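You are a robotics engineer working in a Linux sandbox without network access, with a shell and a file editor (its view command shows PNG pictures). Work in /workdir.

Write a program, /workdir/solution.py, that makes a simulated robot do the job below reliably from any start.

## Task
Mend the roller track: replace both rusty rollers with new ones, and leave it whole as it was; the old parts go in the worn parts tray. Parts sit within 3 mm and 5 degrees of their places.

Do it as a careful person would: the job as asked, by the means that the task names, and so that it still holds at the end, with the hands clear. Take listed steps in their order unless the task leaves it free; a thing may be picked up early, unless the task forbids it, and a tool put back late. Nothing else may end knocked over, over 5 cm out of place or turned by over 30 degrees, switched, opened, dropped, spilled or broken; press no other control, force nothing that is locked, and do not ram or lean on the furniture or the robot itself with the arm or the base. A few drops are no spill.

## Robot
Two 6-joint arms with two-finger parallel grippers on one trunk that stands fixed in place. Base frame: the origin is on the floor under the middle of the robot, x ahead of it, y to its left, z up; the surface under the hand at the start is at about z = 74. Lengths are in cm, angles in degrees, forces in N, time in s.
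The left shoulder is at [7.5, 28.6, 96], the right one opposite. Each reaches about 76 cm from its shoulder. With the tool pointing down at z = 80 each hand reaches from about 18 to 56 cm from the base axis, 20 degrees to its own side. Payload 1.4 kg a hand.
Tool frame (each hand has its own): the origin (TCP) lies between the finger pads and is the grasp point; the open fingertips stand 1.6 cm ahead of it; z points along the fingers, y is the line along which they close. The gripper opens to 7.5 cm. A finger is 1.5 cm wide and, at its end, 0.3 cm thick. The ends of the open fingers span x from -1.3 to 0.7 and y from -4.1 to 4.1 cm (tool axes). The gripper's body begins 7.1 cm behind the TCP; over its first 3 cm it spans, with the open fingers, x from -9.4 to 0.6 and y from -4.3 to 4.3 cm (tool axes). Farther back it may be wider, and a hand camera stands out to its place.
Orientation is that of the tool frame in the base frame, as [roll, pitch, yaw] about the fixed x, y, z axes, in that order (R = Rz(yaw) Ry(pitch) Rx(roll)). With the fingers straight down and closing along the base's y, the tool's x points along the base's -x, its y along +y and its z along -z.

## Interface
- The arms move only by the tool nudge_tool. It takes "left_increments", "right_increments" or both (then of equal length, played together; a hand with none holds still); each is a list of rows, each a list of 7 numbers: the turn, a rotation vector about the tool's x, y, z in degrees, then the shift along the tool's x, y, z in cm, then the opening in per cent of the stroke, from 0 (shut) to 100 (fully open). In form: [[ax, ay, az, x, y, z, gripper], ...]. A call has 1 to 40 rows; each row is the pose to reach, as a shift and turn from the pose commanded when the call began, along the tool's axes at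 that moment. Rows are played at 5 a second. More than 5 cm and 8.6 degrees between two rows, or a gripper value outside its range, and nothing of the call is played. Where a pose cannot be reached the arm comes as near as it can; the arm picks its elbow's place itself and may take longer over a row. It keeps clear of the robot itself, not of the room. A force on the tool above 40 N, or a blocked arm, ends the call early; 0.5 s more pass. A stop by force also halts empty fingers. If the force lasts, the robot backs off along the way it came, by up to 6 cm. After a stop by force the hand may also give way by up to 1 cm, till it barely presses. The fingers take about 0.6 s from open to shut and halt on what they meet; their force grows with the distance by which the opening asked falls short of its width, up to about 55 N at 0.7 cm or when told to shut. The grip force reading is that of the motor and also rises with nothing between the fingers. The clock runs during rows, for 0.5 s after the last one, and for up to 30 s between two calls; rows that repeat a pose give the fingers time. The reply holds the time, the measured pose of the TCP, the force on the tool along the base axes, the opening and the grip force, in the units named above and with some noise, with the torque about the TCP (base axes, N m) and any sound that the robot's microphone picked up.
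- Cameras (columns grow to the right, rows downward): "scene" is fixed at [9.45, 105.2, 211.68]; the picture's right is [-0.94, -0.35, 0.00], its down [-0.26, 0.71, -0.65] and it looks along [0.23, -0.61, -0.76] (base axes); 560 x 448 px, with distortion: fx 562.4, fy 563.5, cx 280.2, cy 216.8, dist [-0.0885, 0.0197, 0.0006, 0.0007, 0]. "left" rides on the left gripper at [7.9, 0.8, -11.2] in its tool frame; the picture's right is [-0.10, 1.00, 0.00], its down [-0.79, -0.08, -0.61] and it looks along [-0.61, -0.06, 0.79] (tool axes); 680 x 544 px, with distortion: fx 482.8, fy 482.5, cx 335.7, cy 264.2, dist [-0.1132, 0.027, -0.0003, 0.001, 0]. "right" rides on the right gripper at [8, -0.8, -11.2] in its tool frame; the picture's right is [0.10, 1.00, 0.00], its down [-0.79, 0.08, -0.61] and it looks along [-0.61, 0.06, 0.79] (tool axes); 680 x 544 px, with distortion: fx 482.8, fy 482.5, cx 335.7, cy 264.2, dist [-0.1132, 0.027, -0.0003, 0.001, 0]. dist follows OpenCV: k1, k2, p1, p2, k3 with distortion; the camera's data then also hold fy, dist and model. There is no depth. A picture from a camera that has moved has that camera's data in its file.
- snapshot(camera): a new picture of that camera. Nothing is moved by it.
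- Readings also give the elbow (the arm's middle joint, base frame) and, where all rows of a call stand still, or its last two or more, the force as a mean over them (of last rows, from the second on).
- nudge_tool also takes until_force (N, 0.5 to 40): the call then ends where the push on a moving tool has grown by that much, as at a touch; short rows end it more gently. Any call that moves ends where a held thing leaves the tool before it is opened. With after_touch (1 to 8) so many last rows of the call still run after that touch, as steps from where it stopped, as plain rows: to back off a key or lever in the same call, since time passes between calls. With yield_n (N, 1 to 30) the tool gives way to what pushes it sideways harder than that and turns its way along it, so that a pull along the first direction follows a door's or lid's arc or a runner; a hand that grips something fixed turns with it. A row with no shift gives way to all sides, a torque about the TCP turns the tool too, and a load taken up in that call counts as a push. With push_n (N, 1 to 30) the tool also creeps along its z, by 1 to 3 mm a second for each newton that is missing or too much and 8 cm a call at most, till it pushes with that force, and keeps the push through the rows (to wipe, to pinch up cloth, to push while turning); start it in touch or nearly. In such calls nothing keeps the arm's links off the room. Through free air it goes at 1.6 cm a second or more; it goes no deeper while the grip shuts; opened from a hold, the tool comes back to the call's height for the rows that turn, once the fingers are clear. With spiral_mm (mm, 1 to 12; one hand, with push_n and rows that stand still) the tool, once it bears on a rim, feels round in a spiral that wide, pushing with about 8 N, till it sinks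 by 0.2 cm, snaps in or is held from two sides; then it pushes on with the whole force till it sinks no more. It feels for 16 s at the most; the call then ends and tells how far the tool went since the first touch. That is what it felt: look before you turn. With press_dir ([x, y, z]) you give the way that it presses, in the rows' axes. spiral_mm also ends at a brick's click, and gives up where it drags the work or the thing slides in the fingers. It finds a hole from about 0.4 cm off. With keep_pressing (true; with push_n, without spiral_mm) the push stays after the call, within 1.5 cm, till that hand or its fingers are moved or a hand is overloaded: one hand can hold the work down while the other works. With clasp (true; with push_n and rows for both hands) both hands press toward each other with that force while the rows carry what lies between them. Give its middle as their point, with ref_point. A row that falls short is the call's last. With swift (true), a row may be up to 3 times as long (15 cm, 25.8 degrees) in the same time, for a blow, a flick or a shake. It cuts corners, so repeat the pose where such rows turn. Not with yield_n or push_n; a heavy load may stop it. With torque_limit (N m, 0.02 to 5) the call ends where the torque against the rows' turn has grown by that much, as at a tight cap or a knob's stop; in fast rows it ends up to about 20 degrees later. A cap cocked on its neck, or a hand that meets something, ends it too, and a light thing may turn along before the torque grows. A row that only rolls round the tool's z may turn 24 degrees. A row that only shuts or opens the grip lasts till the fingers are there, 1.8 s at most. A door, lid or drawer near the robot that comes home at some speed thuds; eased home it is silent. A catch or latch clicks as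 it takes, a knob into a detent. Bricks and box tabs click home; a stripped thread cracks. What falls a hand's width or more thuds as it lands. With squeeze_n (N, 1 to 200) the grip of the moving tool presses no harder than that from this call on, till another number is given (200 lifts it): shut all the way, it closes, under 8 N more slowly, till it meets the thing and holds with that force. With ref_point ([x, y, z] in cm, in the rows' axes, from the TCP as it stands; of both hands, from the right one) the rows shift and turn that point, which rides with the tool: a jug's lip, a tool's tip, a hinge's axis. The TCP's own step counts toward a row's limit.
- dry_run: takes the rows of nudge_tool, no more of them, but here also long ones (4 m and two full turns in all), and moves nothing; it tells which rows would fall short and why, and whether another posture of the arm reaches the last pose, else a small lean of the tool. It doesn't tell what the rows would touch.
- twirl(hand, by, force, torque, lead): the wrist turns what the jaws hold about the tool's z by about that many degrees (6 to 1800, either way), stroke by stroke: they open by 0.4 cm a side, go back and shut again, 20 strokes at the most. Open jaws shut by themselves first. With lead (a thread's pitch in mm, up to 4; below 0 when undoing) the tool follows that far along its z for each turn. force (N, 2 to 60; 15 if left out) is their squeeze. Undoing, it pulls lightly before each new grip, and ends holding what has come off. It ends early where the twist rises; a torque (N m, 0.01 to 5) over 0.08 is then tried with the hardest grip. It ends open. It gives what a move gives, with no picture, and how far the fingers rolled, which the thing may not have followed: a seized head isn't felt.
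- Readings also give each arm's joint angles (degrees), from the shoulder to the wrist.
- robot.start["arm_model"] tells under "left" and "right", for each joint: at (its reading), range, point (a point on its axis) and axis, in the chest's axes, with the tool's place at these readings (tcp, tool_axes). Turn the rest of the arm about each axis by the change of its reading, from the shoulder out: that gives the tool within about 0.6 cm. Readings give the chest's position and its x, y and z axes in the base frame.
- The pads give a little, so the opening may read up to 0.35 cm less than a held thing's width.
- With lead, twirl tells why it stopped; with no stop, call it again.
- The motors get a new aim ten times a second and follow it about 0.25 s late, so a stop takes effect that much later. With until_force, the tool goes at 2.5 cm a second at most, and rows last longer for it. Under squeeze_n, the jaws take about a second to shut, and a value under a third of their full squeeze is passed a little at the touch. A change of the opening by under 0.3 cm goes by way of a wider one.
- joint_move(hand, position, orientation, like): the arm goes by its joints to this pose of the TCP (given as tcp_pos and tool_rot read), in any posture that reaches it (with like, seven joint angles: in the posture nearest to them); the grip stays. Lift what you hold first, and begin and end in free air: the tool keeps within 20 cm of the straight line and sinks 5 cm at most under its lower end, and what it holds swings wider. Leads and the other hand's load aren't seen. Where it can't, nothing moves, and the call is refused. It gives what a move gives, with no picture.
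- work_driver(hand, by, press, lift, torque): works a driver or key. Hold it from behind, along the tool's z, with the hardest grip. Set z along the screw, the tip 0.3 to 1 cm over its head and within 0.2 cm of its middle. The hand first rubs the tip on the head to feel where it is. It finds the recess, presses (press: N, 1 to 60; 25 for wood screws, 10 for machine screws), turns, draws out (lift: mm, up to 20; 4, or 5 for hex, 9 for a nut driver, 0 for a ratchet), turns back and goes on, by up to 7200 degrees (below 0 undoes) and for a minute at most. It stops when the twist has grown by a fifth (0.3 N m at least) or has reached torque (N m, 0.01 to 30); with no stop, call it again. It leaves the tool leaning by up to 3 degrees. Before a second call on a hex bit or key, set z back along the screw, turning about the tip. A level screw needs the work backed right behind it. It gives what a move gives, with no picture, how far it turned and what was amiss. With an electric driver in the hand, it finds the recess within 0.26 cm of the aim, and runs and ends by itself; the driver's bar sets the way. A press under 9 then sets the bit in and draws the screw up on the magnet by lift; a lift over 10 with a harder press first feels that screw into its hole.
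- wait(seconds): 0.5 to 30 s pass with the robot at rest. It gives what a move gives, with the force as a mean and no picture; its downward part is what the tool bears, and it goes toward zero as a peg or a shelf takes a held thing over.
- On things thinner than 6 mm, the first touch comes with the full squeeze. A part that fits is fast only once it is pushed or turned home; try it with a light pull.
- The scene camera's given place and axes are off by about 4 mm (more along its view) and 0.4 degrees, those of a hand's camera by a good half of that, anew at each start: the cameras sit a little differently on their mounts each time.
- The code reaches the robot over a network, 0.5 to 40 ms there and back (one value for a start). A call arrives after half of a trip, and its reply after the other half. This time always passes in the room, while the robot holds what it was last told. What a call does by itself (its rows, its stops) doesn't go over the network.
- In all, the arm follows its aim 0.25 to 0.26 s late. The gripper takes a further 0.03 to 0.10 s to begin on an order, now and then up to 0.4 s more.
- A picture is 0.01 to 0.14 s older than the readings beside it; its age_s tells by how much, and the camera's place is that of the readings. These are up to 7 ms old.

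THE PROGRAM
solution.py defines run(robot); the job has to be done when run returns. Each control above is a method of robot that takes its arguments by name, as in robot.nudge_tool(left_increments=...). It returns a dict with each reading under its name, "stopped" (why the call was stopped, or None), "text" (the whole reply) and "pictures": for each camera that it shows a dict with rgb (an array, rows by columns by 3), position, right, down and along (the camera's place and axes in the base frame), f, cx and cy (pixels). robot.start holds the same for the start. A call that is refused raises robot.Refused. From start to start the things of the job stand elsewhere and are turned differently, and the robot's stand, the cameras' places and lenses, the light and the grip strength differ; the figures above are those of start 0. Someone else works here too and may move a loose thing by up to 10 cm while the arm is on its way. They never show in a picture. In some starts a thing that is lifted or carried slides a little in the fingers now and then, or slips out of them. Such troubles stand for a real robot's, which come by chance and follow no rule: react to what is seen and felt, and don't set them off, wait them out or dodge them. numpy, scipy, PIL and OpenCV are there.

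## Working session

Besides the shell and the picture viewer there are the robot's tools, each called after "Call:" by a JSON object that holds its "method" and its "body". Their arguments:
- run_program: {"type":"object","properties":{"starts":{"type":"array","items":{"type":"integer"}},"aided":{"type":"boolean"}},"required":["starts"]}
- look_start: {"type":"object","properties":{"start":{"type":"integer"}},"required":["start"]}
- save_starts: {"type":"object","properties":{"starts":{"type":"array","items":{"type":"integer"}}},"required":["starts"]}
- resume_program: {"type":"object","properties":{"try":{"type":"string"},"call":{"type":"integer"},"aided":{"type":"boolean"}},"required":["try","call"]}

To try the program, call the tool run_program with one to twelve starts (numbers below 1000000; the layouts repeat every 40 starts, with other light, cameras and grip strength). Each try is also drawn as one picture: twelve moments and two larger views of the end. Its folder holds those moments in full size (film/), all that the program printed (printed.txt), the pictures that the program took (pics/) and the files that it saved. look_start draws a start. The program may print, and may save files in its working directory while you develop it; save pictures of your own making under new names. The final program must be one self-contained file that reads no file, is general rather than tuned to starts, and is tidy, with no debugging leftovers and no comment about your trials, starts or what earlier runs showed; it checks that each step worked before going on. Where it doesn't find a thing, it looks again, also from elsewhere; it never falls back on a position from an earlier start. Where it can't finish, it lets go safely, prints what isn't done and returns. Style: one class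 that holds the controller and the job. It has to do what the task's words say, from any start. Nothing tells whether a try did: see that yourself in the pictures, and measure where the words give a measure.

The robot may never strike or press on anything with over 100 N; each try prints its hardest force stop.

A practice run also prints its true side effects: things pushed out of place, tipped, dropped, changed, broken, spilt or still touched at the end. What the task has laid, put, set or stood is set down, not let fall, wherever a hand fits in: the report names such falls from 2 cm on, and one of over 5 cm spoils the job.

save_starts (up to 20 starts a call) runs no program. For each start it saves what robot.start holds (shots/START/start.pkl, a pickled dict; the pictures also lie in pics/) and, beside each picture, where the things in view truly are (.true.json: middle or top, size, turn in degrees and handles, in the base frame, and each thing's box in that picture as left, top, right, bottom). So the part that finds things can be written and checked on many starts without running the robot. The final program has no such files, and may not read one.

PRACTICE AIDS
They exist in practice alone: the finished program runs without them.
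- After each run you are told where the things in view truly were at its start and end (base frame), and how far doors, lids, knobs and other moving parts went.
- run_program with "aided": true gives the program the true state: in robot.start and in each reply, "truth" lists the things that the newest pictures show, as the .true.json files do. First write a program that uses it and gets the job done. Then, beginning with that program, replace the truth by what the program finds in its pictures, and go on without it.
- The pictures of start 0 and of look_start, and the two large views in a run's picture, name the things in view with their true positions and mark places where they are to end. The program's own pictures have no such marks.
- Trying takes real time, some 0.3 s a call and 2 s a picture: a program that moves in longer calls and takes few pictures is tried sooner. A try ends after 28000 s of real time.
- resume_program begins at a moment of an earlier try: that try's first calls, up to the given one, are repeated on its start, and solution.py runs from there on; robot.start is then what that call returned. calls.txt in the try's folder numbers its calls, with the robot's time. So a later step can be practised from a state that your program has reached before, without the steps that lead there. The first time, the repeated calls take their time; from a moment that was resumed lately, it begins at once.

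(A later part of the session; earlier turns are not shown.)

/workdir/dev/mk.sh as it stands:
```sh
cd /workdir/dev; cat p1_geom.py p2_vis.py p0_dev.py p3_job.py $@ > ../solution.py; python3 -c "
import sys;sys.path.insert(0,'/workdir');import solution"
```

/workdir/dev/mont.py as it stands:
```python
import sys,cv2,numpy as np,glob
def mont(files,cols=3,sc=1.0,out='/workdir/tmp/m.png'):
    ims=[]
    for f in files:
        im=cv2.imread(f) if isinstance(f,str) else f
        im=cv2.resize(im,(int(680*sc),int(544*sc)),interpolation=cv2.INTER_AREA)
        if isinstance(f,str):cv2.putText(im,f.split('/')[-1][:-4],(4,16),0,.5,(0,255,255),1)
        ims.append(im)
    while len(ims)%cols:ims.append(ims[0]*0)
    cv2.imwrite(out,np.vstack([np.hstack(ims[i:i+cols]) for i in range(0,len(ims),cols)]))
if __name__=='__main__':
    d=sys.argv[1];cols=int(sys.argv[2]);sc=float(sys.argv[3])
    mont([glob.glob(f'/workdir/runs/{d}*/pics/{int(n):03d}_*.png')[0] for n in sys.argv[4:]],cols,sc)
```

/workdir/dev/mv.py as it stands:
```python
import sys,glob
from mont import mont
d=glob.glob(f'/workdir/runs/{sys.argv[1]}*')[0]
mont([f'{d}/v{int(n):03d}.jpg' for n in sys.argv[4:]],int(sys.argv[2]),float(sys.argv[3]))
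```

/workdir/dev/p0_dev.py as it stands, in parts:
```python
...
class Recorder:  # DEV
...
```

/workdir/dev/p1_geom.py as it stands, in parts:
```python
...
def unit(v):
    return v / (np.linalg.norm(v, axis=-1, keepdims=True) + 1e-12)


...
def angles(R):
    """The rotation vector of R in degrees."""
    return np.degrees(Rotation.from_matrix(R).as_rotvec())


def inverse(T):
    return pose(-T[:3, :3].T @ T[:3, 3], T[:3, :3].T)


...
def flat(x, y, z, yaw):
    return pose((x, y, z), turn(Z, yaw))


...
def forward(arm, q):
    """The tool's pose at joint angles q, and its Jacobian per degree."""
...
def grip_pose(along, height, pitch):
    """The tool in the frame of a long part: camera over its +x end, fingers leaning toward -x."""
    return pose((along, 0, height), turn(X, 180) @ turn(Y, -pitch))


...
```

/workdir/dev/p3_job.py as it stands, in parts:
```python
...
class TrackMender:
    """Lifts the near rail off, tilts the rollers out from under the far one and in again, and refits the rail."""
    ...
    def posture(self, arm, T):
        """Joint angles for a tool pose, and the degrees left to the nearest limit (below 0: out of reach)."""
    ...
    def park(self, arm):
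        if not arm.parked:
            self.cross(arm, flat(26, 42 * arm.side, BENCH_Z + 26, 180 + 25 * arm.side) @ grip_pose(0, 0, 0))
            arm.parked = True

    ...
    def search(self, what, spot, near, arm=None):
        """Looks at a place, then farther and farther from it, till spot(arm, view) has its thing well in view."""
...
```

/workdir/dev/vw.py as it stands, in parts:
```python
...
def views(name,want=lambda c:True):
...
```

Call:
{"method": "run_program", "body": {"starts": [18,25,31,32,33,34,35,36,37,38,39]}}

```text
start 18: the program ran to its end; ended at 321 s after 166 calls; force stops 0; side effects: none; picture: runs/013_start18/film.png
truly, at the start (base frame, cm): track frame middle [31.3, -5.2, 77.0], turned -98.0 degrees; track roller middle [33.0, 7.9, 77.8], turned -98.0 degrees; track roller middle [25.0, 30.8, 76.8], turned -4.0 degrees; track roller middle [31.3, -5.2, 77.8], turned -98.0 degrees; track roller middle [31.5, 30.3, 76.8], turned -4.0 degrees; track roller middle [29.5, -18.3, 77.8], turned -98.0 degrees; guide rail middle [22.5, -4.1, 79.8], turned -98.0 degrees; guide rail middle [40.1, -6.4, 79.8], turned -98.0 degrees; rusty roller middle [32.1, 1.3, 77.8], turned -98.0 degrees; rusty roller middle [30.4, -11.8, 77.8], turned -98.0 degrees; worn parts tray top [32.4, -40.4, 74.4], turned -84.0 degrees; roller rest middle [34.9, 30.1, 75.6], turned -4.0 degrees; worn parts tray middle [32.4, -40.4, 76.0], turned -84.0 degrees; leaflet middle [63.7, 0.1, 87.3], turned -83.0 degrees
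truly, at the end (base frame, cm): track frame middle [31.3, -5.2, 77.0], turned -98.0 degrees; track roller middle [33.0, 7.9, 77.8], turned -98.0 degrees; track roller middle [32.2, 1.4, 77.8], turned 82.0 degrees; track roller middle [31.3, -5.2, 77.8], turned -98.0 degrees; track roller middle [30.5, -11.7, 77.8], turned -98.0 degrees; track roller middle [29.6, -18.3, 77.8], turned -98.0 degrees; guide rail middle [22.5, -4.1, 79.8], turned -97.0 degrees; guide rail middle [40.1, -6.4, 79.8], turned -98.0 degrees; rusty roller middle [32.2, -43.6, 76.4], turned -83.0 degrees; rusty roller middle [31.0, -36.7, 76.4], turned -83.0 degrees; worn parts tray top [32.4, -40.4, 74.4], turned -84.0 degrees; worn parts tray middle [32.4, -40.4, 76.0], turned -84.0 degrees; roller rest middle [34.6, 30.1, 75.6], turned -4.0 degrees
Trouble: the right arm stopped: injected
Not done: roller 5 does not sit in its slot
END 321.2 49 1

start 25: the program ran to its end; ended at 336 s after 167 calls; force stops 0; side effects: none; picture: runs/013_start25/film.png
truly, at the start (base frame, cm): track frame middle [48.9, -6.9, 77.0], turned -94.0 degrees; track roller middle [49.8, 6.3, 77.8], turned -94.0 degrees; track roller middle [41.8, 22.5, 76.8], turned 16.0 degrees; track roller middle [48.9, -6.9, 77.8], turned -94.0 degrees; track roller middle [48.2, 24.2, 76.8], turned 16.0 degrees; track roller middle [48.0, -20.0, 77.8], turned -94.0 degrees; guide rail middle [40.1, -6.3, 79.8], turned -94.0 degrees; guide rail middle [57.7, -7.5, 79.8], turned -94.0 degrees; rusty roller middle [49.4, -0.3, 77.8], turned -94.0 degrees; rusty roller middle [48.4, -13.5, 77.8], turned -94.0 degrees; worn parts tray top [46.6, -43.2, 74.4], turned -118.0 degrees; worn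 parts tray middle [46.6, -43.2, 76.0], turned -118.0 degrees; roller rest middle [51.4, 25.1, 75.6], turned 16.0 degrees
truly, at the end (base frame, cm): track frame middle [48.9, -6.9, 77.0], turned -94.0 degrees; track roller middle [49.8, 6.2, 77.8], turned -94.0 degrees; track roller middle [48.5, -13.5, 77.8], turned 86.0 degrees; track roller middle [48.9, -6.9, 77.8], turned -94.0 degrees; track roller middle [49.5, -0.3, 77.8], turned 86.0 degrees; track roller middle [48.0, -20.1, 77.8], turned -94.0 degrees; guide rail middle [40.1, -6.3, 79.8], turned -94.0 degrees; guide rail middle [57.7, -7.5, 79.8], turned -94.0 degrees; rusty roller middle [43.9, -46.6, 76.4], turned -117.0 degrees; rusty roller middle [47.5, -40.3, 76.4], turned -117.0 degrees; worn parts tray top [46.6, -43.2, 74.4], turned -118.0 degrees; worn parts tray middle [46.6, -43.2, 76.0], turned -118.0 degrees; roller rest middle [50.9, 25.0, 75.6], turned 15.0 degrees
Trouble: the right arm stopped: injected
Not done: roller 5 does not sit in its slot
END 336.3 48 1

start 31: the program ran to its end; ended at 542 s after 238 calls; force stops 0; side effects: none; picture: runs/013_start31/film.png
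truly, at the start (base frame, cm): track frame middle [51.2, -8.8, 77.0], turned -117.0 degrees; track roller middle [57.2, 2.9, 77.8], turned -117.0 degrees; track roller middle [39.1, 26.0, 76.8], turned 0.0 degrees; track roller middle [51.2, -8.8, 77.8], turned -117.0 degrees; track roller middle [45.7, 26.0, 76.8], turned 0.0 degrees; track roller middle [45.1, -20.5, 77.8], turned -117.0 degrees; guide rail middle [43.3, -4.7, 79.8], turned -117.0 degrees; guide rail middle [59.0, -12.9, 79.8], turned -117.0 degrees; rusty roller middle [54.2, -3.0, 77.8], turned -117.0 degrees; rusty roller middle [48.1, -14.7, 77.8], turned -117.0 degrees; worn parts tray top [46.4, -44.8, 74.4], turned -79.0 degrees; roller rest middle [49.0, 26.0, 75.6], turned 0.0 degrees; worn parts tray middle [46.4, -44.8, 76.0], turned -79.0 degrees
truly, at the end (base frame, cm): track frame middle [51.2, -8.8, 77.0], turned -117.0 degrees; track roller middle [57.2, 2.9, 77.8], turned -117.0 degrees; track roller middle [46.3, -15.7, 78.3], turned -130.0 degrees; track roller middle [51.1, -8.9, 77.8], turned -117.0 degrees; track roller middle [33.7, 12.6, 76.0], turned 169.0 degrees; track roller middle [45.1, -20.6, 77.8], turned -117.0 degrees; guide rail middle [37.0, -0.5, 75.2], turned -117.0 degrees; guide rail middle [59.0, -12.9, 79.8], turned -117.0 degrees; rusty roller middle [45.7, -48.9, 76.4], turned -78.0 degrees; rusty roller middle [44.7, -41.4, 76.4], turned -78.0 degrees; worn parts tray top [46.4, -44.8, 74.4], turned -79.0 degrees; worn parts tray middle [46.4, -44.8, 76.0], turned -79.0 degrees; roller rest middle [49.2, 26.0, 75.6], turned 1.0 degrees
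Trouble: the right arm stopped: injected
Trouble: the roller does not come free
Trouble: the roller does not come free
Trouble: there is no room to lay a part down
Trouble: there is no room to lay a part down
Trouble: there is no room to lay a part down
Trouble: there is no room to lay a part down
Trouble: there is no room to lay a part down
Trouble: there is no room to lay a part down
Trouble: there is no room to lay a part down
Trouble: there is no room to lay a part down
Not done: slot 2 is empty; slot 4 is empty; the near rail is off
END 541.6 73 11

start 32: the program ran to its end; ended at 382 s after 185 calls; force stops 0; side effects: none; picture: runs/013_start32/film.png
truly, at the start (base frame, cm): track frame middle [38.3, -10.2, 77.0], turned -74.0 degrees; track roller middle [34.7, 2.5, 77.8], turned -74.0 degrees; track roller middle [31.1, 25.0, 76.8], turned -10.0 degrees; track roller middle [38.3, -10.2, 77.8], turned -74.0 degrees; track roller middle [37.6, 23.8, 76.8], turned -10.0 degrees; track roller middle [41.9, -23.0, 77.8], turned -74.0 degrees; guide rail middle [29.8, -12.6, 79.8], turned -74.0 degrees; guide rail middle [46.8, -7.9, 79.8], turned -74.0 degrees; rusty roller middle [36.5, -3.9, 77.8], turned -74.0 degrees; rusty roller middle [40.1, -16.6, 77.8], turned -74.0 degrees; worn parts tray top [32.5, -48.5, 74.4], turned -61.0 degrees; roller rest middle [40.9, 23.2, 75.6], turned -10.0 degrees; worn parts tray middle [32.5, -48.5, 76.0], turned -61.0 degrees; leaflet middle [64.7, -22.3, 87.3], turned -92.0 degrees
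truly, at the end (base frame, cm): track frame middle [38.3, -10.2, 77.0], turned -74.0 degrees; track roller middle [34.7, 2.4, 77.8], turned -74.0 degrees; track roller middle [36.5, -3.9, 77.8], turned -74.0 degrees; track roller middle [38.3, -10.3, 77.8], turned -74.0 degrees; track roller middle [40.0, -16.6, 77.8], turned 106.0 degrees; track roller middle [41.9, -23.0, 77.8], turned -74.0 degrees; guide rail middle [29.8, -12.6, 79.8], turned -75.0 degrees; guide rail middle [46.8, -7.9, 79.8], turned -74.0 degrees; rusty roller middle [34.4, -51.9, 76.4], turned -60.0 degrees; rusty roller middle [30.5, -45.9, 76.4], turned -60.0 degrees; worn parts tray top [32.5, -48.5, 74.4], turned -61.0 degrees; worn parts tray middle [32.5, -48.5, 76.0], turned -61.0 degrees; roller rest middle [40.8, 23.0, 75.6], turned -9.0 degrees
Trouble: the right arm stopped: injected
Trouble: the right arm stopped: out of reach
Trouble: the right arm stopped: out of reach
Trouble: the right arm stopped: out of reach
Trouble: the part is not where it was
Trouble: the right arm stopped: out of reach
Trouble: the right arm stopped: stopped in row 6 (right hand): the held thing left the tool; the commanded pose is now the measured one
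The track is mended and the rusty rollers are in the tray.
END 382.4 54 7

start 33: the program ran to its end; ended at 433 s after 216 calls; force stops 0; side effects: none; picture: runs/013_start33/film.png
truly, at the start (base frame, cm): track frame middle [51.3, -7.6, 77.0], turned -82.0 degrees; track roller middle [49.4, 5.5, 77.8], turned -82.0 degrees; track roller middle [41.3, 22.7, 76.8], turned -1.0 degrees; track roller middle [51.3, -7.6, 77.8], turned -82.0 degrees; track roller middle [47.9, 22.6, 76.8], turned -1.0 degrees; track roller middle [53.3, -20.7, 77.8], turned -82.0 degrees; guide rail middle [42.6, -8.9, 79.8], turned -82.0 degrees; guide rail middle [60.1, -6.3, 79.8], turned -82.0 degrees; rusty roller middle [50.4, -1.1, 77.8], turned -82.0 degrees; rusty roller middle [52.3, -14.1, 77.8], turned -82.0 degrees; worn parts tray top [58.7, -40.7, 74.4], turned -100.0 degrees; roller rest middle [51.3, 22.6, 75.6], turned -1.0 degrees
truly, at the end (base frame, cm): track frame middle [51.3, -7.6, 77.0], turned -82.0 degrees; track roller middle [49.4, 5.4, 77.8], turned -82.0 degrees; track roller middle [52.3, -14.1, 77.8], turned 99.0 degrees; track roller middle [51.3, -7.6, 77.8], turned -82.0 degrees; track roller middle [50.3, -1.1, 77.8], turned 99.0 degrees; track roller middle [53.3, -20.7, 77.8], turned -82.0 degrees; guide rail middle [42.6, -8.9, 79.8], turned -82.0 degrees; guide rail middle [60.1, -6.3, 79.8], turned -82.0 degrees; rusty roller middle [56.9, -44.5, 76.4], turned -99.0 degrees; rusty roller middle [58.0, -37.5, 76.4], turned -99.0 degrees; worn parts tray top [58.7, -40.7, 74.4], turned -100.0 degrees; roller rest middle [50.9, 22.6, 75.6], turned -1.0 degrees; worn parts tray middle [58.7, -40.7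, 76.0], turned -100.0 degrees
Trouble: the right arm stopped: injected
Trouble: the track is not where it was
Trouble: the track is not where it was
The track is mended and the rusty rollers are in the tray.
END 433.1 67 3

start 34: the program ran to its end; ended at 839 s after 511 calls; force stops 0; side effects: none; picture: runs/013_start34/film.png
truly, at the start (base frame, cm): track frame middle [41.5, -17.8, 77.0], turned -121.0 degrees; track roller middle [48.3, -6.5, 77.8], turned -121.0 degrees; track roller middle [37.7, 18.0, 76.8], turned -7.0 degrees; track roller middle [41.5, -17.8, 77.8], turned -121.0 degrees; track roller middle [44.2, 17.2, 76.8], turned -7.0 degrees; track roller middle [34.7, -29.1, 77.8], turned -121.0 degrees; guide rail middle [33.9, -13.2, 79.8], turned -121.0 degrees; guide rail middle [49.1, -22.3, 79.8], turned -121.0 degrees; rusty roller middle [44.9, -12.1, 77.8], turned -121.0 degrees; rusty roller middle [38.1, -23.5, 77.8], turned -121.0 degrees; roller rest middle [47.6, 16.8, 75.6], turned -7.0 degrees; worn parts tray middle [45.2, -53.6, 76.0], turned -96.0 degrees
truly, at the end (base frame, cm): track frame middle [41.5, -17.8, 77.0], turned -121.0 degrees; track roller middle [48.3, -6.5, 77.8], turned -121.0 degrees; track roller middle [38.1, -23.5, 77.8], turned -121.0 degrees; track roller middle [41.5, -17.8, 77.8], turned -121.0 degrees; track roller middle [44.8, -12.1, 77.8], turned 59.0 degrees; track roller middle [34.7, -29.2, 77.8], turned -121.0 degrees; guide rail middle [25.5, -12.8, 75.2], turned -111.0 degrees; guide rail middle [49.1, -22.3, 79.8], turned -121.0 degrees; rusty roller middle [44.3, -57.5, 76.4], turned -96.0 degrees; rusty roller middle [45.1, -50.7, 76.4], turned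 -96.0 degrees; worn parts tray top [45.2, -53.6, 74.4], turned -96.0 degrees; worn parts tray middle [45.2, -53.6, 76.0], turned -96.0 degrees; roller rest middle [47.3, 16.7, 75.6], turned -6.0 degrees
Trouble: the right arm stopped: injected
Trouble: the rail does not go onto its pins
Trouble: the rail does not go onto its pins
Trouble: the rail does not go onto its pins
Trouble: the rail does not go onto its pins
Trouble: the part is not where it was
Trouble: the rail does not go onto its pins
Trouble: the rail does not go onto its pins
Trouble: the rail does not go onto its pins
Trouble: the rail does not go onto its pins
Not done: the near rail is off
END 838.6 158 10

start 35: the program ran to its end; ended at 288 s after 151 calls; force stops 0; side effects: none; picture: runs/013_start35/film.png
truly, at the start (base frame, cm): track frame middle [40.0, -0.8, 77.0], turned -92.0 degrees; track roller middle [40.3, 12.4, 77.8], turned -92.0 degrees; track roller middle [41.9, 35.3, 76.8], turned -20.0 degrees; track roller middle [40.0, -0.8, 77.8], turned -92.0 degrees; track roller middle [48.1, 33.1, 76.8], turned -20.0 degrees; track roller middle [39.6, -14.0, 77.8], turned -92.0 degrees; guide rail middle [31.1, -0.6, 79.8], turned -92.0 degrees; guide rail middle [48.8, -1.0, 79.8], turned -92.0 degrees; rusty roller middle [40.1, 5.8, 77.8], turned -92.0 degrees; rusty roller middle [39.8, -7.4, 77.8], turned -92.0 degrees; worn parts tray top [44.8, -36.7, 74.4], turned -80.0 degrees; worn parts tray middle [44.8, -36.7, 76.0], turned -80.0 degrees; roller rest middle [51.3, 32.0, 75.6], turned -20.0 degrees
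truly, at the end (base frame, cm): track frame middle [40.0, -0.8, 77.0], turned -92.0 degrees; track roller middle [40.3, 12.4, 77.8], turned -92.0 degrees; track roller middle [39.8, -7.3, 77.8], turned -92.0 degrees; track roller middle [40.0, -0.8, 77.8], turned -92.0 degrees; track roller middle [40.2, 5.8, 77.8], turned -91.0 degrees; track roller middle [39.6, -14.0, 77.8], turned -92.0 degrees; guide rail middle [31.1, -0.6, 79.8], turned -91.0 degrees; guide rail middle [48.8, -1.0, 79.8], turned -92.0 degrees; rusty roller middle [44.5, -40.5, 76.4], turned -81.0 degrees; rusty roller middle [43.3, -33.9, 76.4], turned -78.0 degrees; worn parts tray top [44.8, -36.7, 74.4], turned -80.0 degrees; worn parts tray middle [44.8, -36.7, 76.0], turned -80.0 degrees; roller rest middle [50.1, 32.3, 75.6], turned -19.0 degrees
Trouble: the left arm stopped: injected
The track is mended and the rusty rollers are in the tray.
END 287.9 45 1

start 36: the program ran to its end; ended at 361 s after 182 calls; force stops 0; side effects: none; picture: runs/013_start36/film.png
truly, at the start (base frame, cm): track frame middle [46.2, 6.1, 77.0], turned -38.0 degrees; track roller middle [35.7, 14.2, 77.8], turned -38.0 degrees; track roller middle [36.4, 38.5, 76.8], turned 9.0 degrees; track roller middle [46.2, 6.1, 77.8], turned -38.0 degrees; track roller middle [42.9, 39.6, 76.8], turned 9.0 degrees; track roller middle [56.6, -2.0, 77.8], turned -38.0 degrees; guide rail middle [40.7, -0.9, 79.8], turned -38.0 degrees; guide rail middle [51.6, 13.1, 79.8], turned -38.0 degrees; rusty roller middle [40.9, 10.1, 77.8], turned -38.0 degrees; rusty roller middle [51.4, 2.1, 77.8], turned -38.0 degrees; worn parts tray top [41.7, -27.2, 74.4], turned -59.0 degrees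; roller rest middle [46.3, 40.2, 75.6], turned 9.0 degrees; worn parts tray middle [41.7, -27.2, 76.0], turned -59.0 degrees
truly, at the end (base frame, cm): track frame middle [46.2, 6.1, 77.0], turned -38.0 degrees; track roller middle [35.7, 14.2, 77.8], turned -38.0 degrees; track roller middle [51.3, 2.0, 77.8], turned -38.0 degrees; track roller middle [46.1, 6.1, 77.8], turned -38.0 degrees; track roller middle [41.0, 10.2, 77.8], turned -38.0 degrees; track roller middle [56.6, -1.9, 77.8], turned -38.0 degrees; guide rail middle [40.7, -0.9, 79.8], turned -38.0 degrees; guide rail middle [51.6, 13.1, 79.8], turned -38.0 degrees; rusty roller middle [43.2, -30.8, 76.4], turned -59.0 degrees; rusty roller middle [38.9, -24.9, 76.4], turned -60.0 degrees; worn parts tray top [41.7, -27.2, 74.4], turned -59.0 degrees; roller rest middle [46.0, 40.1, 75.6], turned 9.0 degrees; worn parts tray middle [41.7, -27.2, 76.0], turned -59.0 degrees
Trouble: the right arm stopped: injected
Trouble: the track is not where it was
The track is mended and the rusty rollers are in the tray.
END 361.4 55 2

start 37: the program ran to its end; ended at 455 s after 203 calls; force stops 0; side effects: none; picture: runs/013_start37/film.png
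truly, at the start (base frame, cm): track frame middle [41.7, -3.5, 77.0], turned -98.0 degrees; track roller middle [43.6, 9.6, 77.8], turned -98.0 degrees; track roller middle [39.6, 30.9, 76.8], turned 0.0 degrees; track roller middle [41.7, -3.5, 77.8], turned -98.0 degrees; track roller middle [46.2, 30.9, 76.8], turned 0.0 degrees; track roller middle [39.8, -16.5, 77.8], turned -98.0 degrees; guide rail middle [33.0, -2.2, 79.8], turned -98.0 degrees; guide rail middle [50.5, -4.7, 79.8], turned -98.0 degrees; rusty roller middle [42.7, 3.1, 77.8], turned -98.0 degrees; rusty roller middle [40.8, -10.0, 77.8], turned -98.0 degrees; worn parts tray top [43.6, -40.0, 74.4], turned -119.0 degrees; worn parts tray middle [43.6, -40.0, 76.0], turned -119.0 degrees; roller rest middle [49.6, 30.9, 75.6], turned 0.0 degrees
truly, at the end (base frame, cm): track frame middle [41.7, -3.5, 77.0], turned -98.0 degrees; track roller middle [43.6, 9.5, 77.8], turned -98.0 degrees; track roller middle [39.5, -7.3, 78.4], turned 115.0 degrees; track roller middle [41.7, -3.4, 77.8], turned -99.0 degrees; track roller middle [32.3, 22.7, 76.0], turned 174.0 degrees; track roller middle [39.9, -16.6, 77.8], turned -98.0 degrees; guide rail middle [57.0, -10.0, 75.2], turned -98.0 degrees; guide rail middle [50.5, -4.7, 79.8], turned -98.0 degrees; rusty roller middle [41.4, -43.5, 76.4], turned -117.0 degrees; rusty roller middle [43.7, -37.0, 76.4], turned -117.0 degrees; worn parts tray top [43.6, -40.0, 74.4], turned -119.0 degrees; worn parts tray middle [43.6, -40.0, 76.0], turned -119.0 degrees; roller rest middle [49.2, 30.9, 75.6], turned 0.0 degrees
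Trouble: the left arm stopped: injected
Trouble: the roller does not come free
Trouble: the roller does not come free
Trouble: the part is not where it was
Trouble: the roller does not come free
Trouble: the track is not where it was
Trouble: there is no room to lay a part down
Trouble: there is no room to lay a part down
Trouble: there is no room to lay a part down
Trouble: there is no room to lay a part down
Trouble: there is no room to lay a part down
Not done: slot 2 is empty; slot 4 is empty; the near rail is off
END 454.5 61 11

start 38: the program ran to its end; ended at 770 s after 247 calls; force stops 0; side effects: none; picture: runs/013_start38/film.png
truly, at the start (base frame, cm): track frame middle [31.8, 2.4, 77.0], turned -92.0 degrees; track roller middle [32.3, 15.6, 77.8], turned -92.0 degrees; track roller middle [20.1, 33.4, 76.8], turned 0.0 degrees; track roller middle [31.8, 2.4, 77.8], turned -92.0 degrees; track roller middle [26.7, 33.4, 76.8], turned 0.0 degrees; track roller middle [31.3, -10.8, 77.8], turned -92.0 degrees; guide rail middle [23.0, 2.8, 79.8], turned -92.0 degrees; guide rail middle [40.6, 2.1, 79.8], turned -92.0 degrees; rusty roller middle [32.1, 9.0, 77.8], turned -92.0 degrees; rusty roller middle [31.5, -4.2, 77.8], turned -92.0 degrees; worn parts tray top [32.3, -34.4, 74.4], turned -96.0 degrees; roller rest middle [30.1, 33.4, 75.6], turned 0.0 degrees; leaflet middle [60.3, -4.6, 87.3], turned -93.0 degrees; worn parts tray middle [32.3, -34.4, 76.0], turned -96.0 degrees
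truly, at the end (base frame, cm): track frame middle [31.8, 2.4, 77.0], turned -92.0 degrees; track roller middle [32.3, 15.6, 77.8], turned -92.0 degrees; track roller middle [20.1, 33.4, 76.8], turned 0.0 degrees; track roller middle [31.8, 2.4, 77.8], turned -92.0 degrees; track roller middle [31.6, -4.2, 77.8], turned 88.0 degrees; track roller middle [31.3, -10.8, 77.8], turned -92.0 degrees; guide rail middle [47.6, 2.2, 75.2], turned -92.0 degrees; guide rail middle [40.6, 2.1, 79.8], turned -92.0 degrees; rusty roller middle [30.8, -38.6, 76.4], turned -96.0 degrees; rusty roller middle [32.0, -31.5, 76.4], turned -97.0 degrees; worn parts tray top [32.3, -34.4, 74.4], turned -96.0 degrees; roller rest middle [30.1, 33.4, 75.6], turned 0.0 degrees; worn parts tray middle [32.3, -34.4, 76.0], turned -96.0 degrees
Trouble: the right arm stopped: injected
Trouble: the left arm stopped: out of reach
Trouble: the left arm stopped: out of reach
Trouble: a new roller was not found
Trouble: the left arm stopped: out of reach
Trouble: a new roller was not found
Trouble: a new roller was not found
Trouble: the left arm stopped: out of reach
Trouble: the left arm stopped: out of reach
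Trouble: the part is not where it was
Not done: slot 2 is empty; the near rail is off
END 770.2 93 10

start 39: the program ran to its end; ended at 325 s after 164 calls; force stops 0; side effects: none; picture: runs/013_start39/film.png
truly, at the start (base frame, cm): track frame middle [44.3, -16.6, 77.0], turned -93.0 degrees; track roller middle [45.0, -3.4, 77.8], turned -93.0 degrees; track roller middle [37.3, 24.9, 76.8], turned 4.0 degrees; track roller middle [44.3, -16.6, 77.8], turned -93.0 degrees; track roller middle [43.9, 25.3, 76.8], turned 4.0 degrees; track roller middle [43.6, -29.8, 77.8], turned -93.0 degrees; guide rail middle [35.5, -16.1, 79.8], turned -93.0 degrees; guide rail middle [53.1, -17.1, 79.8], turned -93.0 degrees; rusty roller middle [44.7, -10.0, 77.8], turned -93.0 degrees; rusty roller middle [43.9, -23.2, 77.8], turned -93.0 degrees; worn parts tray top [36.8, -49.0, 74.4], turned -98.0 degrees; worn parts tray middle [36.8, -49.0, 76.0], turned -98.0 degrees; roller rest middle [47.2, 25.6, 75.6], turned 4.0 degrees
truly, at the end (base frame, cm): track frame middle [44.3, -16.6, 77.0], turned -93.0 degrees; track roller middle [45.0, -3.4, 77.8], turned -93.0 degrees; track roller middle [44.0, -23.2, 77.8], turned 87.0 degrees; track roller middle [44.3, -16.6, 77.8], turned -93.0 degrees; track roller middle [44.8, -10.0, 77.8], turned 87.0 degrees; track roller middle [43.6, -29.8, 77.8], turned -93.0 degrees; guide rail middle [35.5, -16.1, 79.8], turned -93.0 degrees; guide rail middle [53.1, -17.1, 79.8], turned -93.0 degrees; rusty roller middle [35.2, -52.9, 76.4], turned -99.0 degrees; rusty roller middle [36.3, -46.1, 76.4], turned -96.0 degrees; worn parts tray top [36.8, -49.0, 74.4], turned -98.0 degrees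; worn parts tray middle [36.8, -49.0, 76.0], turned -98.0 degrees; roller rest middle [46.7, 25.5, 75.6], turned 4.0 degrees
Trouble: the right arm stopped: injected
The track is mended and the rusty rollers are in the tray.
END 324.9 47 1
```

```bash
cd /workdir/dev; python3 sm.py 013 | sed 's/!the [a-z]* arm stopped: [a-z ]*!//g; s/(row [0-9]*: the arm would meet the robot.s body;/BODY/g' | cut -c1-640
```

```text
013_start18 <T2> rT20 STOPPED 41.8 [22.11 -6.98 81.45] [ 3.76 -8.94  7.45] None row 4 BODY short by 0.7 cm and 0.0 degrees)[pop](lay 1,18) rR20 rR12 lS30(lay -22,5) lS20+= lS25+= rT8 DROP[4.6, 18.4, 7.8]   rT8.[snap].
013_start25 <R1> rT20[pop](lay -0,-16) rR30 DROP[-7.3, -1.6, 10.5]   rR30 rR30 lS30(lay -30,-17) rS35+= lS30+= rT20.[snap].
013_start31 <S2L> rT20[pop](lay -1,-16) rR35 rR30 lS30(lay -7,-23) rS30 DROP[5.7, -2.6, 8.5]  ???? lS30(lay -11,-25) rS30x(4.7) !the roller does not come free! x(7.5)x(5.7) !the roller does not come free!  !there is no room to lay a part down!  !there is no room to lay a part down!  !there is no room to lay a part down!  !there is no room to lay a part down!  !there is no room to lay a part down!  !there is no room to lay a part down!  !there is no room to lay a part down!  !there is no room to lay a part down! 
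013_start32 <R1L> rT20[pop](lay 36,2) rR30 DROP[38.7, -14.0, 7.9]   rR30 lS30(lay 8,-19) rS25 STOPPED 192.6 [ 16.73 -28.02  93.45] [ 10.85 -25.14  19.45] None row 6 BODY short by 0.3 cm and 3.0 degrees)   STOPPED 193.7 [ 16.68 -27.98  93.42] [ 10.8  -25.16  19.42] None row 2 BODY short by 1.3 cm and 6.0 degrees)   STOPPED 194.7 [ 16.62 -27.89  93.43] [ 10.7  -25.2   19.43] None row 2 BODY short by 2.5 cm and 5.0 degrees)   rS30 !the part is not
013_start33 <R2> rT20[pop](lay 5,-16) rR30 rR30 DROP[6.4, -1.2, 9.8]   rR30 lS30(lay -31,-12) rS30+= lS35x(3.8) !the track is not where it was! + !the track is not where it was! ?(lay -29,-13) rS30+= rT20.[snap].
013_start34 <T2> rT20[pop](lay 0,-17) rR30 rR30 rS30+= lS35+= rT14 DROP[2.3, -16.1, 6.5]   rT20xxxxxx !the rail does not go onto its pins! xxxxxx !the rail does not go onto its pins! (lay 0,-17)??? rT20xxxxxx !the rail does not go onto its pins! xxxxxx !the rail does not go onto its pins! (lay 0,-17) rT14 !the part is not where it was! ?? rT20xxxxxx !the rail does not go onto its pins! xxxxxx !the rail does not go onto its pins! (lay -0,-17) rT20xxxxxx !the rail does not go onto its pins! xxxxxx !the rail does not go onto its pins! (lay -0,-17)
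013_start35 <S2> rT20[pop](lay 23,1) rR30 rR30 lS30+= lS30 DROP[-35.0, 8.1, 10.5]   lS30+= rT20..[snap].
013_start36 <R1L> rT20[pop](lay 37,-25) rR30 DROP[21.3, -31.0, 8.0]   rR35 lS30(lay 0,-20) rS35+= lS30+= rT20.[snap]. !the track is not where it was!  rT20[pop].[snap].
013_start37 <S1L> rT20[pop](lay 5,16) rR30 rR30 lS30 DROP[6.2, -1.2, 10.6]  ??? lS30x(4.6) !the roller does not come free! x(6.5)x(5.8) !the roller does not come free! (lay -27,-15) rS35 !the part is not where it was!  lS30x(4.5) !the roller does not come free! ++ !the track is not where it was!  !there is no room to lay a part down!  !there is no room to lay a part down!  !there is no room to lay a part down!  !there is no room to lay a part down!  !there is no room to lay a part down! 
013_start38 <R2> rT20[pop](lay -0,16) rR12 rR12 DROP[6.4, -1.4, 10.3]   rR12 lS12+= STOPPED 221.9 [14.34 25.93 96.1 ] [-21.85 -18.03  22.1 ] None row 8 BODY short by 1.1 cm and 6.0 degrees)  ? STOPPED 242.6 [13.76 36.2  96.33] [-32.09 -19.02  22.33] None row 5 BODY short by 0.4 cm and 0.0 degrees)  ????????????? !a new roller was not found!  STOPPED 413.8 [14.28 25.88 96.05] [-21.8  -18.08  22.05] None row 8 BODY short by 0.9 cm and 5.0 degrees)  
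013_start39 <R1> rT20[pop](lay 0,-17) rR30 DROP[-7.5, -1.3, 8.8]   rR30 rR30 lS30(lay -24,-12) rS30+= lS35+= rT14.[snap].
```

```bash
cd /workdir/dev; grep -n "search a new\|PICK left\|TROUBLE" ../runs/013_start38/dev.txt | head -12 | cut -c1-120; grep -A8 -m1 "search a new" ../runs/013_start38/dev.txt | cut -c1-150 | head -3; python3 - <<'E'
import pickle
cs=pickle.load(open('/workdir/runs/013_start38/views.pkl','rb'))
for k,c in enumerate(cs[20:40]): print(k+21,c['arm'],c['by'][5:],c['tool'][:3,3].round(1),c['T'][:3,3].round(1))
E
```

```text
83:TROUBLE the right arm stopped: injected
144:search a new roller 23 [36. 28.] [26.51 35.03 76.48]
168:search a new roller 24 [26.51 35.03] [26.6  35.21 76.62]
170:PICK left 7 [26.6  35.21 76.62] 90.33832205555412 [0.  0.  0.3] -12.000000000000002
208:search a new roller 32 [26.6  35.21] [19.48 35.46 76.22]
213:TROUBLE the left arm stopped: out of reach
251:search a new roller 33 [26.6  35.21] None
291:search a new roller 34 (28, 33) [18.71 34.78 77.15]
294:TROUBLE the left arm stopped: out of reach
315:search a new roller 35 [26.6  35.21] None
336:search a new roller 36 (28, 33) [18.09 34.88 77.26]
350:search a new roller 37 [18.09 34.88] None
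search a new roller 23 [36. 28.] [26.51 35.03 76.48]
  move l t 167.8 at [18.73 27.58 97.62] off [-0.05 -0.04  0.17 -0.02  0.04 -0.24] F [1.0, -0.3, 0.2] w 7.51
  part 24 [26.6  35.21 76.62] [ 0.1  -0.29  0.02  1.02  0.04 -1.66] sup 0.87 152 [0.06 0.07 0.13 0.01 0.6  0.34]
21 right hover_over_tray<discard [ 31.6 -31.1  84.2] [ 21.5 -30.6  93.3]
22 right look_over<search [ 24.4 -36.1  98.9] [ 17.3 -39.6 110. ]
23 left look_over<search [29.7 24.9 98.9] [ 21.9  22.1 110.2]
24 left look_over<search [18.7 27.6 97.6] [ 10.8  21.4 107.3]
25 left locate<pick [26.5 35.4 84.5] [27.3 45.6 93.9]
26 left locate<pick [25.9 34.6 80.3] [26.8 44.8 89.7]
27 left see_track<see_both [29.4 -3.3 85.7] [21.3 -1.8 96.9]
28 left see_track<see_both [29.1 -3.2 81. ] [21.2 -1.8 92.4]
29 left see_track<see_both [31.3 -2.9 80.2] [23.1 -1.7 91.7]
30 left see_track<see_both [31.4 -3.4 78.1] [21.1 -1.7 87.3]
31 left see_track<insert [31.3 -2.8 84. ] [20.9 -1.6 93.3]
32 left look_over<search [19.2 27.8 97.5] [ 11.4  21.5 107.2]
33 left look_over<search [16.3 38.3 97.3] [  7.   41.9 107. ]
34 left look_over<search [21.6 35.4 98.8] [ 14.4  39.5 110. ]
35 left look_over<search [16.5 32.6 97.3] [  6.4  31.2 106.8]
36 left look_over<search [21.1 32.  98.9] [ 12.9  31.8 110.2]
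37 left look_over<search [14.7 33.5 96.1] [  8.7  32.1 108.6]
38 left look_over<search [35.7 32.1 97.5] [ 25.7  32.3 107.2]
39 left look_over<search [23.4 49.5 98.9] [ 17.3  44.1 110.3]
40 left look_over<search [22.8 15.6 99.2] [ 17.1  21.8 110.2]
```

```bash
cd /workdir/dev; python3 mv.py 013_start38 3 0.6 23 24 32 33 34 36
```

```text
(no output)
```

View /workdir/tmp/m.png

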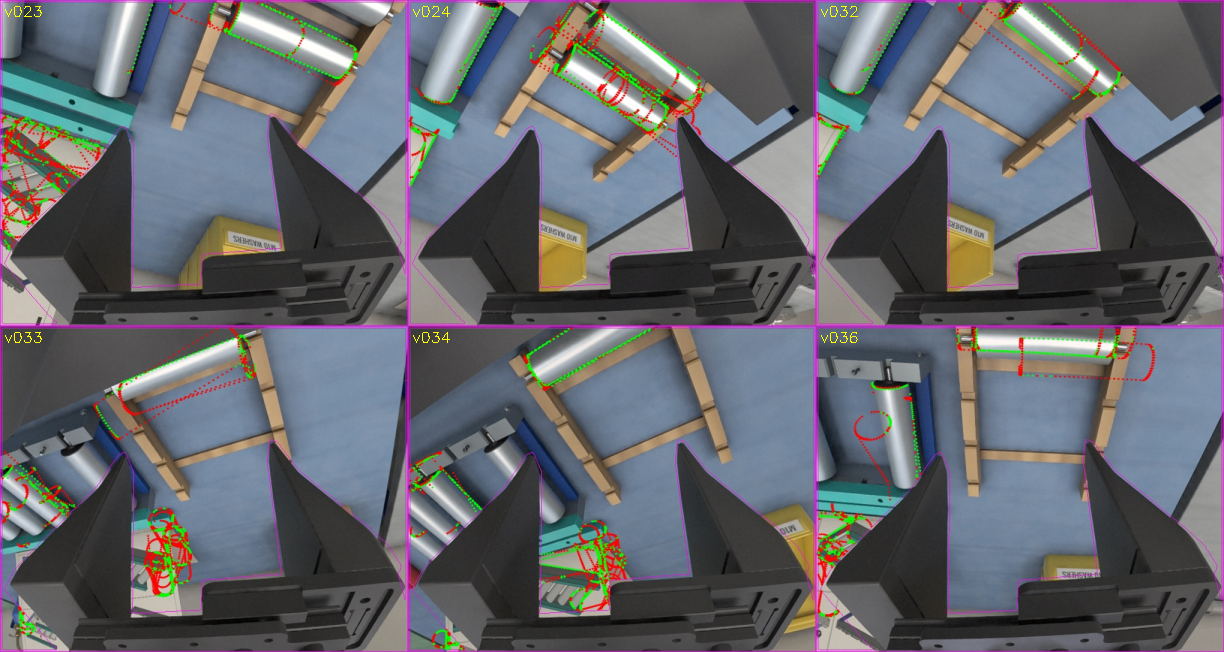

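```bash
cd /workdir/dev; grep -B14 -A1 -m1 "STOPPED 192" ../runs/013_start32/dev.txt | cut -c1-140 | grep -v "  part"; grep -A60 "STOPPED 194.7" ../runs/013_start32/dev.txt | grep -v "  part\|  move" | cut -c1-160 | head -24; grep -B3 -A1 "TROUBLE the track" ../runs/013_start33/dev.txt | cut -c1-140
```

```text
  move l t 185.6 at [ 26.13  42.15 100.22] off [ 0.13  0.15  0.22  0.28 -0.4   0.62] F [1.9, 0.6, 0.9] w 5.34
  move r t 189.1 at [ 17.3  -29.52  94.95] off [ 0.02 -0.09 -0.05  0.28 -0.63 -0.02] F [0.9, -0.2, 1.0] w 7.5
search a stray roller 26 [ 21.69 -24.  ] [ 22.05 -23.58  76.22]
option 3 right 3.8527147573132536
PICK right 7 [ 22.05 -23.58  76.22] 100.17506443582171 [0.  0.  0.3] -25.0
STOPPED 192.6 [ 16.73 -28.02  93.45] [ 10.85 -25.14  19.45] None row 6 (row 6: the arm would meet the robot's body; short by 0.3 cm and 3.0 
right 
STOPPED 194.7 [ 16.62 -27.89  93.43] [ 10.7  -25.2   19.43] None row 2 (row 2: the arm would meet the robot's body; short by 2.5 cm and 5.0 degrees)
right 
TROUBLE the right arm stopped: out of reach
search a stray roller 27 [ 22.05 -23.58] [ 22.   -23.57  76.21]
option 3 right -0.20832206113774987
PICK right 7 [ 22.   -23.57  76.21] -79.9574067543757 [0.  0.  0.3] -29.999999999999996
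TROUBLE the part is not where it was
STOPPED 209.2 [ 15.84 -24.35  93.2 ] [  7.08 -25.    19.2 ] None row 11 (row 11: the arm would meet the robot's body; short by 0.5 cm and 6.0 degrees)
righ
TROUBLE the right arm stopped: out of reach
search a stray roller 29 [ 22.   -23.57] [ 22.16 -29.41  76.31]
option 3 right 3.4232430790607964
PICK right 7 [ 22.16 -29.41  76.31] -80.7406659275389 [0.  0.  0.3] -29.999999999999996
STOPPED 224.0 [ 23.58 -29.53  79.83] [ 14.14 -18.94   5.83] 7 stopped in row 6 (right hand): the held thing left the tool; the commanded pose is now the
TROUBLE the right arm stopped: stopped in row 6 (right hand): the held thing left the tool; the commanded pose is now the measured one
  track 44 [-0.66  0.38 -0.79 -0.75  3.54  0.68] sup 0.26 58
  track 44 [ 0.39  0.23  0.17 -0.67 -1.84 -3.79] sup 0.10 20
  track 44 [-1.    0.02 -0.51 -1.73  1.63  3.73] sup 0.18 45
TROUBLE the track is not where it was
  move l t 294.5 at [45.02  8.77 91.77] off [-0.48  0.21 -0.79  0.38  0.95  0.2 ] F [-1.2, -0.7, -4.2] w 3.95
--
  track 49 [ 0.87 -0.3   0.03  0.68 -0.54  0.99] sup 0.05 12
  track 49 [ 0.14 -1.    0.72  0.42  0.79 -1.36] sup 0.07 13
  track 49 [ 1.2   0.32 -0.22  0.34  0.    2.37] sup 0.04 12
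TROUBLE the track is not where it was
  move l t 324.6 at [40.43  1.74 94.41] off [-0.18  0.2  -0.87  0.85  1.35  0.1 ] F [1.1, -1.4, -2.5] w 3.92
```

```bash
cd /workdir/runs/011*; ls; tail -42 solution.py; head -c 1500 printed.txt
```

```text
calls.txt
dev.txt
dry.json
film
film.png
pics
printed.txt
solution.py
        while self.troubles < MOST_TROUBLES and self.attempt(self.next_step):
            pass
        for arm in self.arms:
            for _ in range(2):
                if arm.load:
                    self.attempt(self.lay_aside, arm)
        flaws = self.undone() or self.attempt(self.inspect)
        for arm in self.arms:
            self.attempt(self.park, arm)
        if isinstance(flaws, Trouble):
            flaws = ['the last look at the track failed']
        print('Not done: ' + '; '.join(flaws) if flaws else 'The track is mended and the rusty rollers are in the tray.')
        print('END', self.reading['t'], len(shown), self.troubles)  # DEV


def run(robot):
    robot = Recorder(robot)  # DEV
    try:  # DEV
        TrackMender(robot).mend()
    finally:  # DEV
        robot.save()  # DEV


def run(robot):
    import re, json
    m = TrackMender(Recorder(robot)); arm = m.right
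    m.park(m.left)
    out = []
    for y in (-50, -38, -20, 0, 15):
        for yaw, lean in ((180, 0), (180, 15), (180, 30), (150, 30), (210, 30), (-90, 20), (-120, 20), (-60, 20), (100, 0)):
            for z in (77, 82, 88, 95, 101):
                P = [flat(x, y, z, yaw) @ grip_pose(0, 0, lean) for x in np.arange(37, 14.5, -0.6)]
                steps = [inverse(arm.command) @ T for T in P]
                rows = [np.r_[angles(T[:3, :3]), T[:3, 3], 80].tolist() for T in steps]
                try: t = robot.dry_run(right_increments=rows)['text']
                except robot.Refused as e: t = 'REFUSED ' + str(e)
                out.append((y, yaw, lean, z, t))
    json.dump(out, open('dry.json', 'w'))
    T = flat(36, 0, 90, 180) @ grip_pose(0, 0, 20)
    q = m.posture(arm, T)[0]
    r = robot.joint_move(hand='right', position=T[:3, 3].tolist(), orientation=Rotation.from_matrix(T[:3, :3]).as_euler('xyz', degrees=True).tolist(), like=np.insert(q, 2, 0).tolist())
    log(r['text'], q)
```

```bash
cd /workdir/dev; python3 - <<'E'
import json,re,glob,collections
D=json.load(open(glob.glob('/workdir/runs/011*/dry.json')[0]))
print(D[1][4][:500]);print(D[3][4][:400])
tab=collections.defaultdict(list)
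for y,yaw,lean,z,t in D:
    m=re.search(r'row (\d+)[^;]*?(body|limit|reach|joint)',t)
    tab[(y,yaw,lean)].append('%4.1f%s'%(37-0.6*(int(m.group(1))-1),m.group(2)[0]) if m else '  -  ')
for y in(-38,-20,0):
  for k,v in tab.items():
    if k[0]==y: print(k,*v)
E
```

```text
every row is in reach
every row is in reach
(-38, 180, 0) 17.8b 16.6b   -     -     -  
(-38, 180, 15) 28.0b 17.8b   -     -     -  
(-38, 180, 30) 31.0b 23.8b 14.8b   -     -  
(-38, 150, 30) 29.8b 23.8b 25.6b 22.6b   -  
(-38, 210, 30) 24.4b 21.4b 16.0b 14.8b 16.6j
(-38, -90, 20) 24.4j 24.4j 24.4j 24.4j 37.0j
(-38, -120, 20) 22.6b 22.0b 16.0b   -   20.8j
(-38, -60, 20) 37.0j 37.0j 37.0j 37.0j 37.0j
(-38, 100, 0) 22.0b 21.4b   -     -     -  
(-20, 180, 0) 17.8b 16.6b   -     -     -  
(-20, 180, 15) 28.6b 17.2b   -     -     -  
(-20, 180, 30) 31.0b 23.8b   -     -     -  
(-20, 150, 30) 29.8b 21.4b   -     -   17.2j
(-20, 210, 30) 28.6b 22.6b 24.4b 22.0b   -  
(-20, -90, 20) 22.0b 21.4b   -     -     -  
(-20, -120, 20) 22.6b 22.0b 18.4b 14.8b   -  
(-20, -60, 20) 24.4b 22.0b   -     -   37.0j
(-20, 100, 0) 22.0b 21.4b 17.2b 14.8b 19.0j
(0, 180, 0) 16.6b 16.6b   -     -   37.0j
(0, 180, 15) 28.0b 17.8b   -     -     -  
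(0, 180, 30) 31.0b 18.4b   -     -     -  
(0, 150, 30) 29.8b 21.4b   -     -   24.4j
(0, 210, 30) 28.6b 21.4b   -     -     -  
(0, -90, 20) 22.0b 21.4b   -     -     -  
(0, -120, 20) 22.6b 22.0b   -     -     -  
(0, -60, 20) 24.4b 22.0b   -     -   37.0j
(0, 100, 0) 36.4j 36.4j 36.4j 36.4j 37.0j
```

```bash
cd /workdir/dev; python3 - <<'E'
import json,re,glob,collections
D=json.load(open(glob.glob('/workdir/runs/011*/dry.json')[0]))
bad=[d[4] for d in D if 'every row' not in d[4]]
L=sorted(bad,key=len)
print(L[0]);print(L[len(L)//2][:700]);print('...',L[len(L)//2][-400:]);print(len(L[-1]))
print(collections.Counter(re.sub(r'[\d.]+','#',l) for t in bad for l in re.split(r'\n',t)).most_common(8))
E
```

```text
right hand would fall short: row 1, 2, 3 (row 1: joint 4 at its end (1 is at the shoulder); short by 2.0 cm and 4.0 degrees; another posture of the arm reaches the last pose)
right hand would fall short: row 1, 2, 3, 4, 5, 6, 7, 25, 26, 27, 28, 29, 30, 31, 32, 33, 34, 35, 36, 37, 38 (row 1: joint 4 at its end (1 is at the shoulder); short by 1.9 cm and 2.0 degrees; no clear posture reaches the last pose from here)
... right hand would fall short: row 1, 2, 3, 4, 5, 6, 7, 25, 26, 27, 28, 29, 30, 31, 32, 33, 34, 35, 36, 37, 38 (row 1: joint 4 at its end (1 is at the shoulder); short by 1.9 cm and 2.0 degrees; no clear posture reaches the last pose from here)
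389
[('right hand would fall short: row #, #, #, #, #, #, #, #, #, #, #, #, #, #, #, #, #, #, #, #, #, #, #, #, #, #, #, #, #, #, #, #, #, #, #, #, #, # (row #: joint # at its end (# is at the shoulder); short by # cm and # degrees; no clear posture reaches the last pose from here)', 22), ("right hand would fall short: row #, #, #, #, #, #, #, #, #, #, #, #, # (row #: the arm would meet the robot's body; short by # cm and # degrees; no clear posture reaches the last pose from here)", 11), ("right hand would fall short: row #, #, #, #, #, #, #, #, #, #, #, # (row #: the arm would meet the robot's body; short by # cm and # degrees; no clear posture reaches the last pose from here)", 10), ('right hand would fall short: row #, #, #, #, #, #, #, #, #, #, #, #, #, #, #, #, #, #, #, #, #, #, #, #, #, #, #, #, #, #, #, #, #, #, #, #, #, # (row #: joint # at its end (# is at the shoulder); short by # cm and # degrees; no clear posture reaches the last pose from here; it does with the tool turned by [#, #, #] degrees about the base axes)', 6), ("right hand would fall short: row #, #, #, #, #, #, #, #, #, #, #, #, #, #, #, #, # (row #: the arm would meet the robot's body; short by # cm and # degrees; no clear posture reaches the last pose from here)", 5), ('right hand would fall short: row #, #, #, #, #, #, #, #, #, #, #, #, #, #, #, #, # (row #: joint # at its end (# is at the shoulder); short by # cm and # degrees; no clear posture reaches the last pose from here)', 5), ("right hand would fall short: row #, #, #, #, #, #, #, #, #, #, #, #, #, # (row #: the arm would meet the robot's body; short by # cm and # degrees; no clear posture reaches the last pose from here)", 5), ("right hand would fall short: row #, #, #, #, #, # (row #: the arm would meet the robot's body; short by # cm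 and # degrees; no clear posture reaches the last pose from here)", 4)]
```

```bash
cd /workdir/dev; cat > x_dry.py <<'E'


def run(robot):
    import json
    m = TrackMender(Recorder(robot)); arm = m.right
    m.park(m.left)
    rng = np.random.default_rng(); out = []
    while len(out) < 450:
        end = np.array([rng.uniform(8, 20), rng.uniform(-55, 25), rng.choice([rng.uniform(75, 86), rng.uniform(84, 101)])])
        way = unit(np.array([1, rng.normal(0, .5), abs(rng.normal(0, .3))]))
        yaw, lean, op = 180 + rng.uniform(-130, 130), rng.uniform(-20, 40), rng.choice([25, 55, 85, 100])
        P = [flat(*(end + way * d), yaw) @ grip_pose(0, 0, lean) for d in np.arange(33)[::-1] * 0.65]
        q, room = m.posture(arm, P[0])
        if room < 2 or m.posture(arm, P[18])[1] < -3: continue
        P = [forward(arm, a)[0] for a in np.linspace(arm.aim, q, 8)[1:]] + P
        steps = [inverse(arm.command) @ T for T in P]
        rows = [np.r_[angles(T[:3, :3]), T[:3, 3], op].tolist() for T in steps]
        try: t = robot.dry_run(right_increments=rows)['text']
        except robot.Refused as e: t = 'REFUSED ' + str(e)
        out.append((end.tolist(), way.tolist(), yaw, lean, int(op), t))
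    json.dump(out, open('dry.json', 'w'))
E
sh mk.sh x_dry.py
```

```text
(no output)
```

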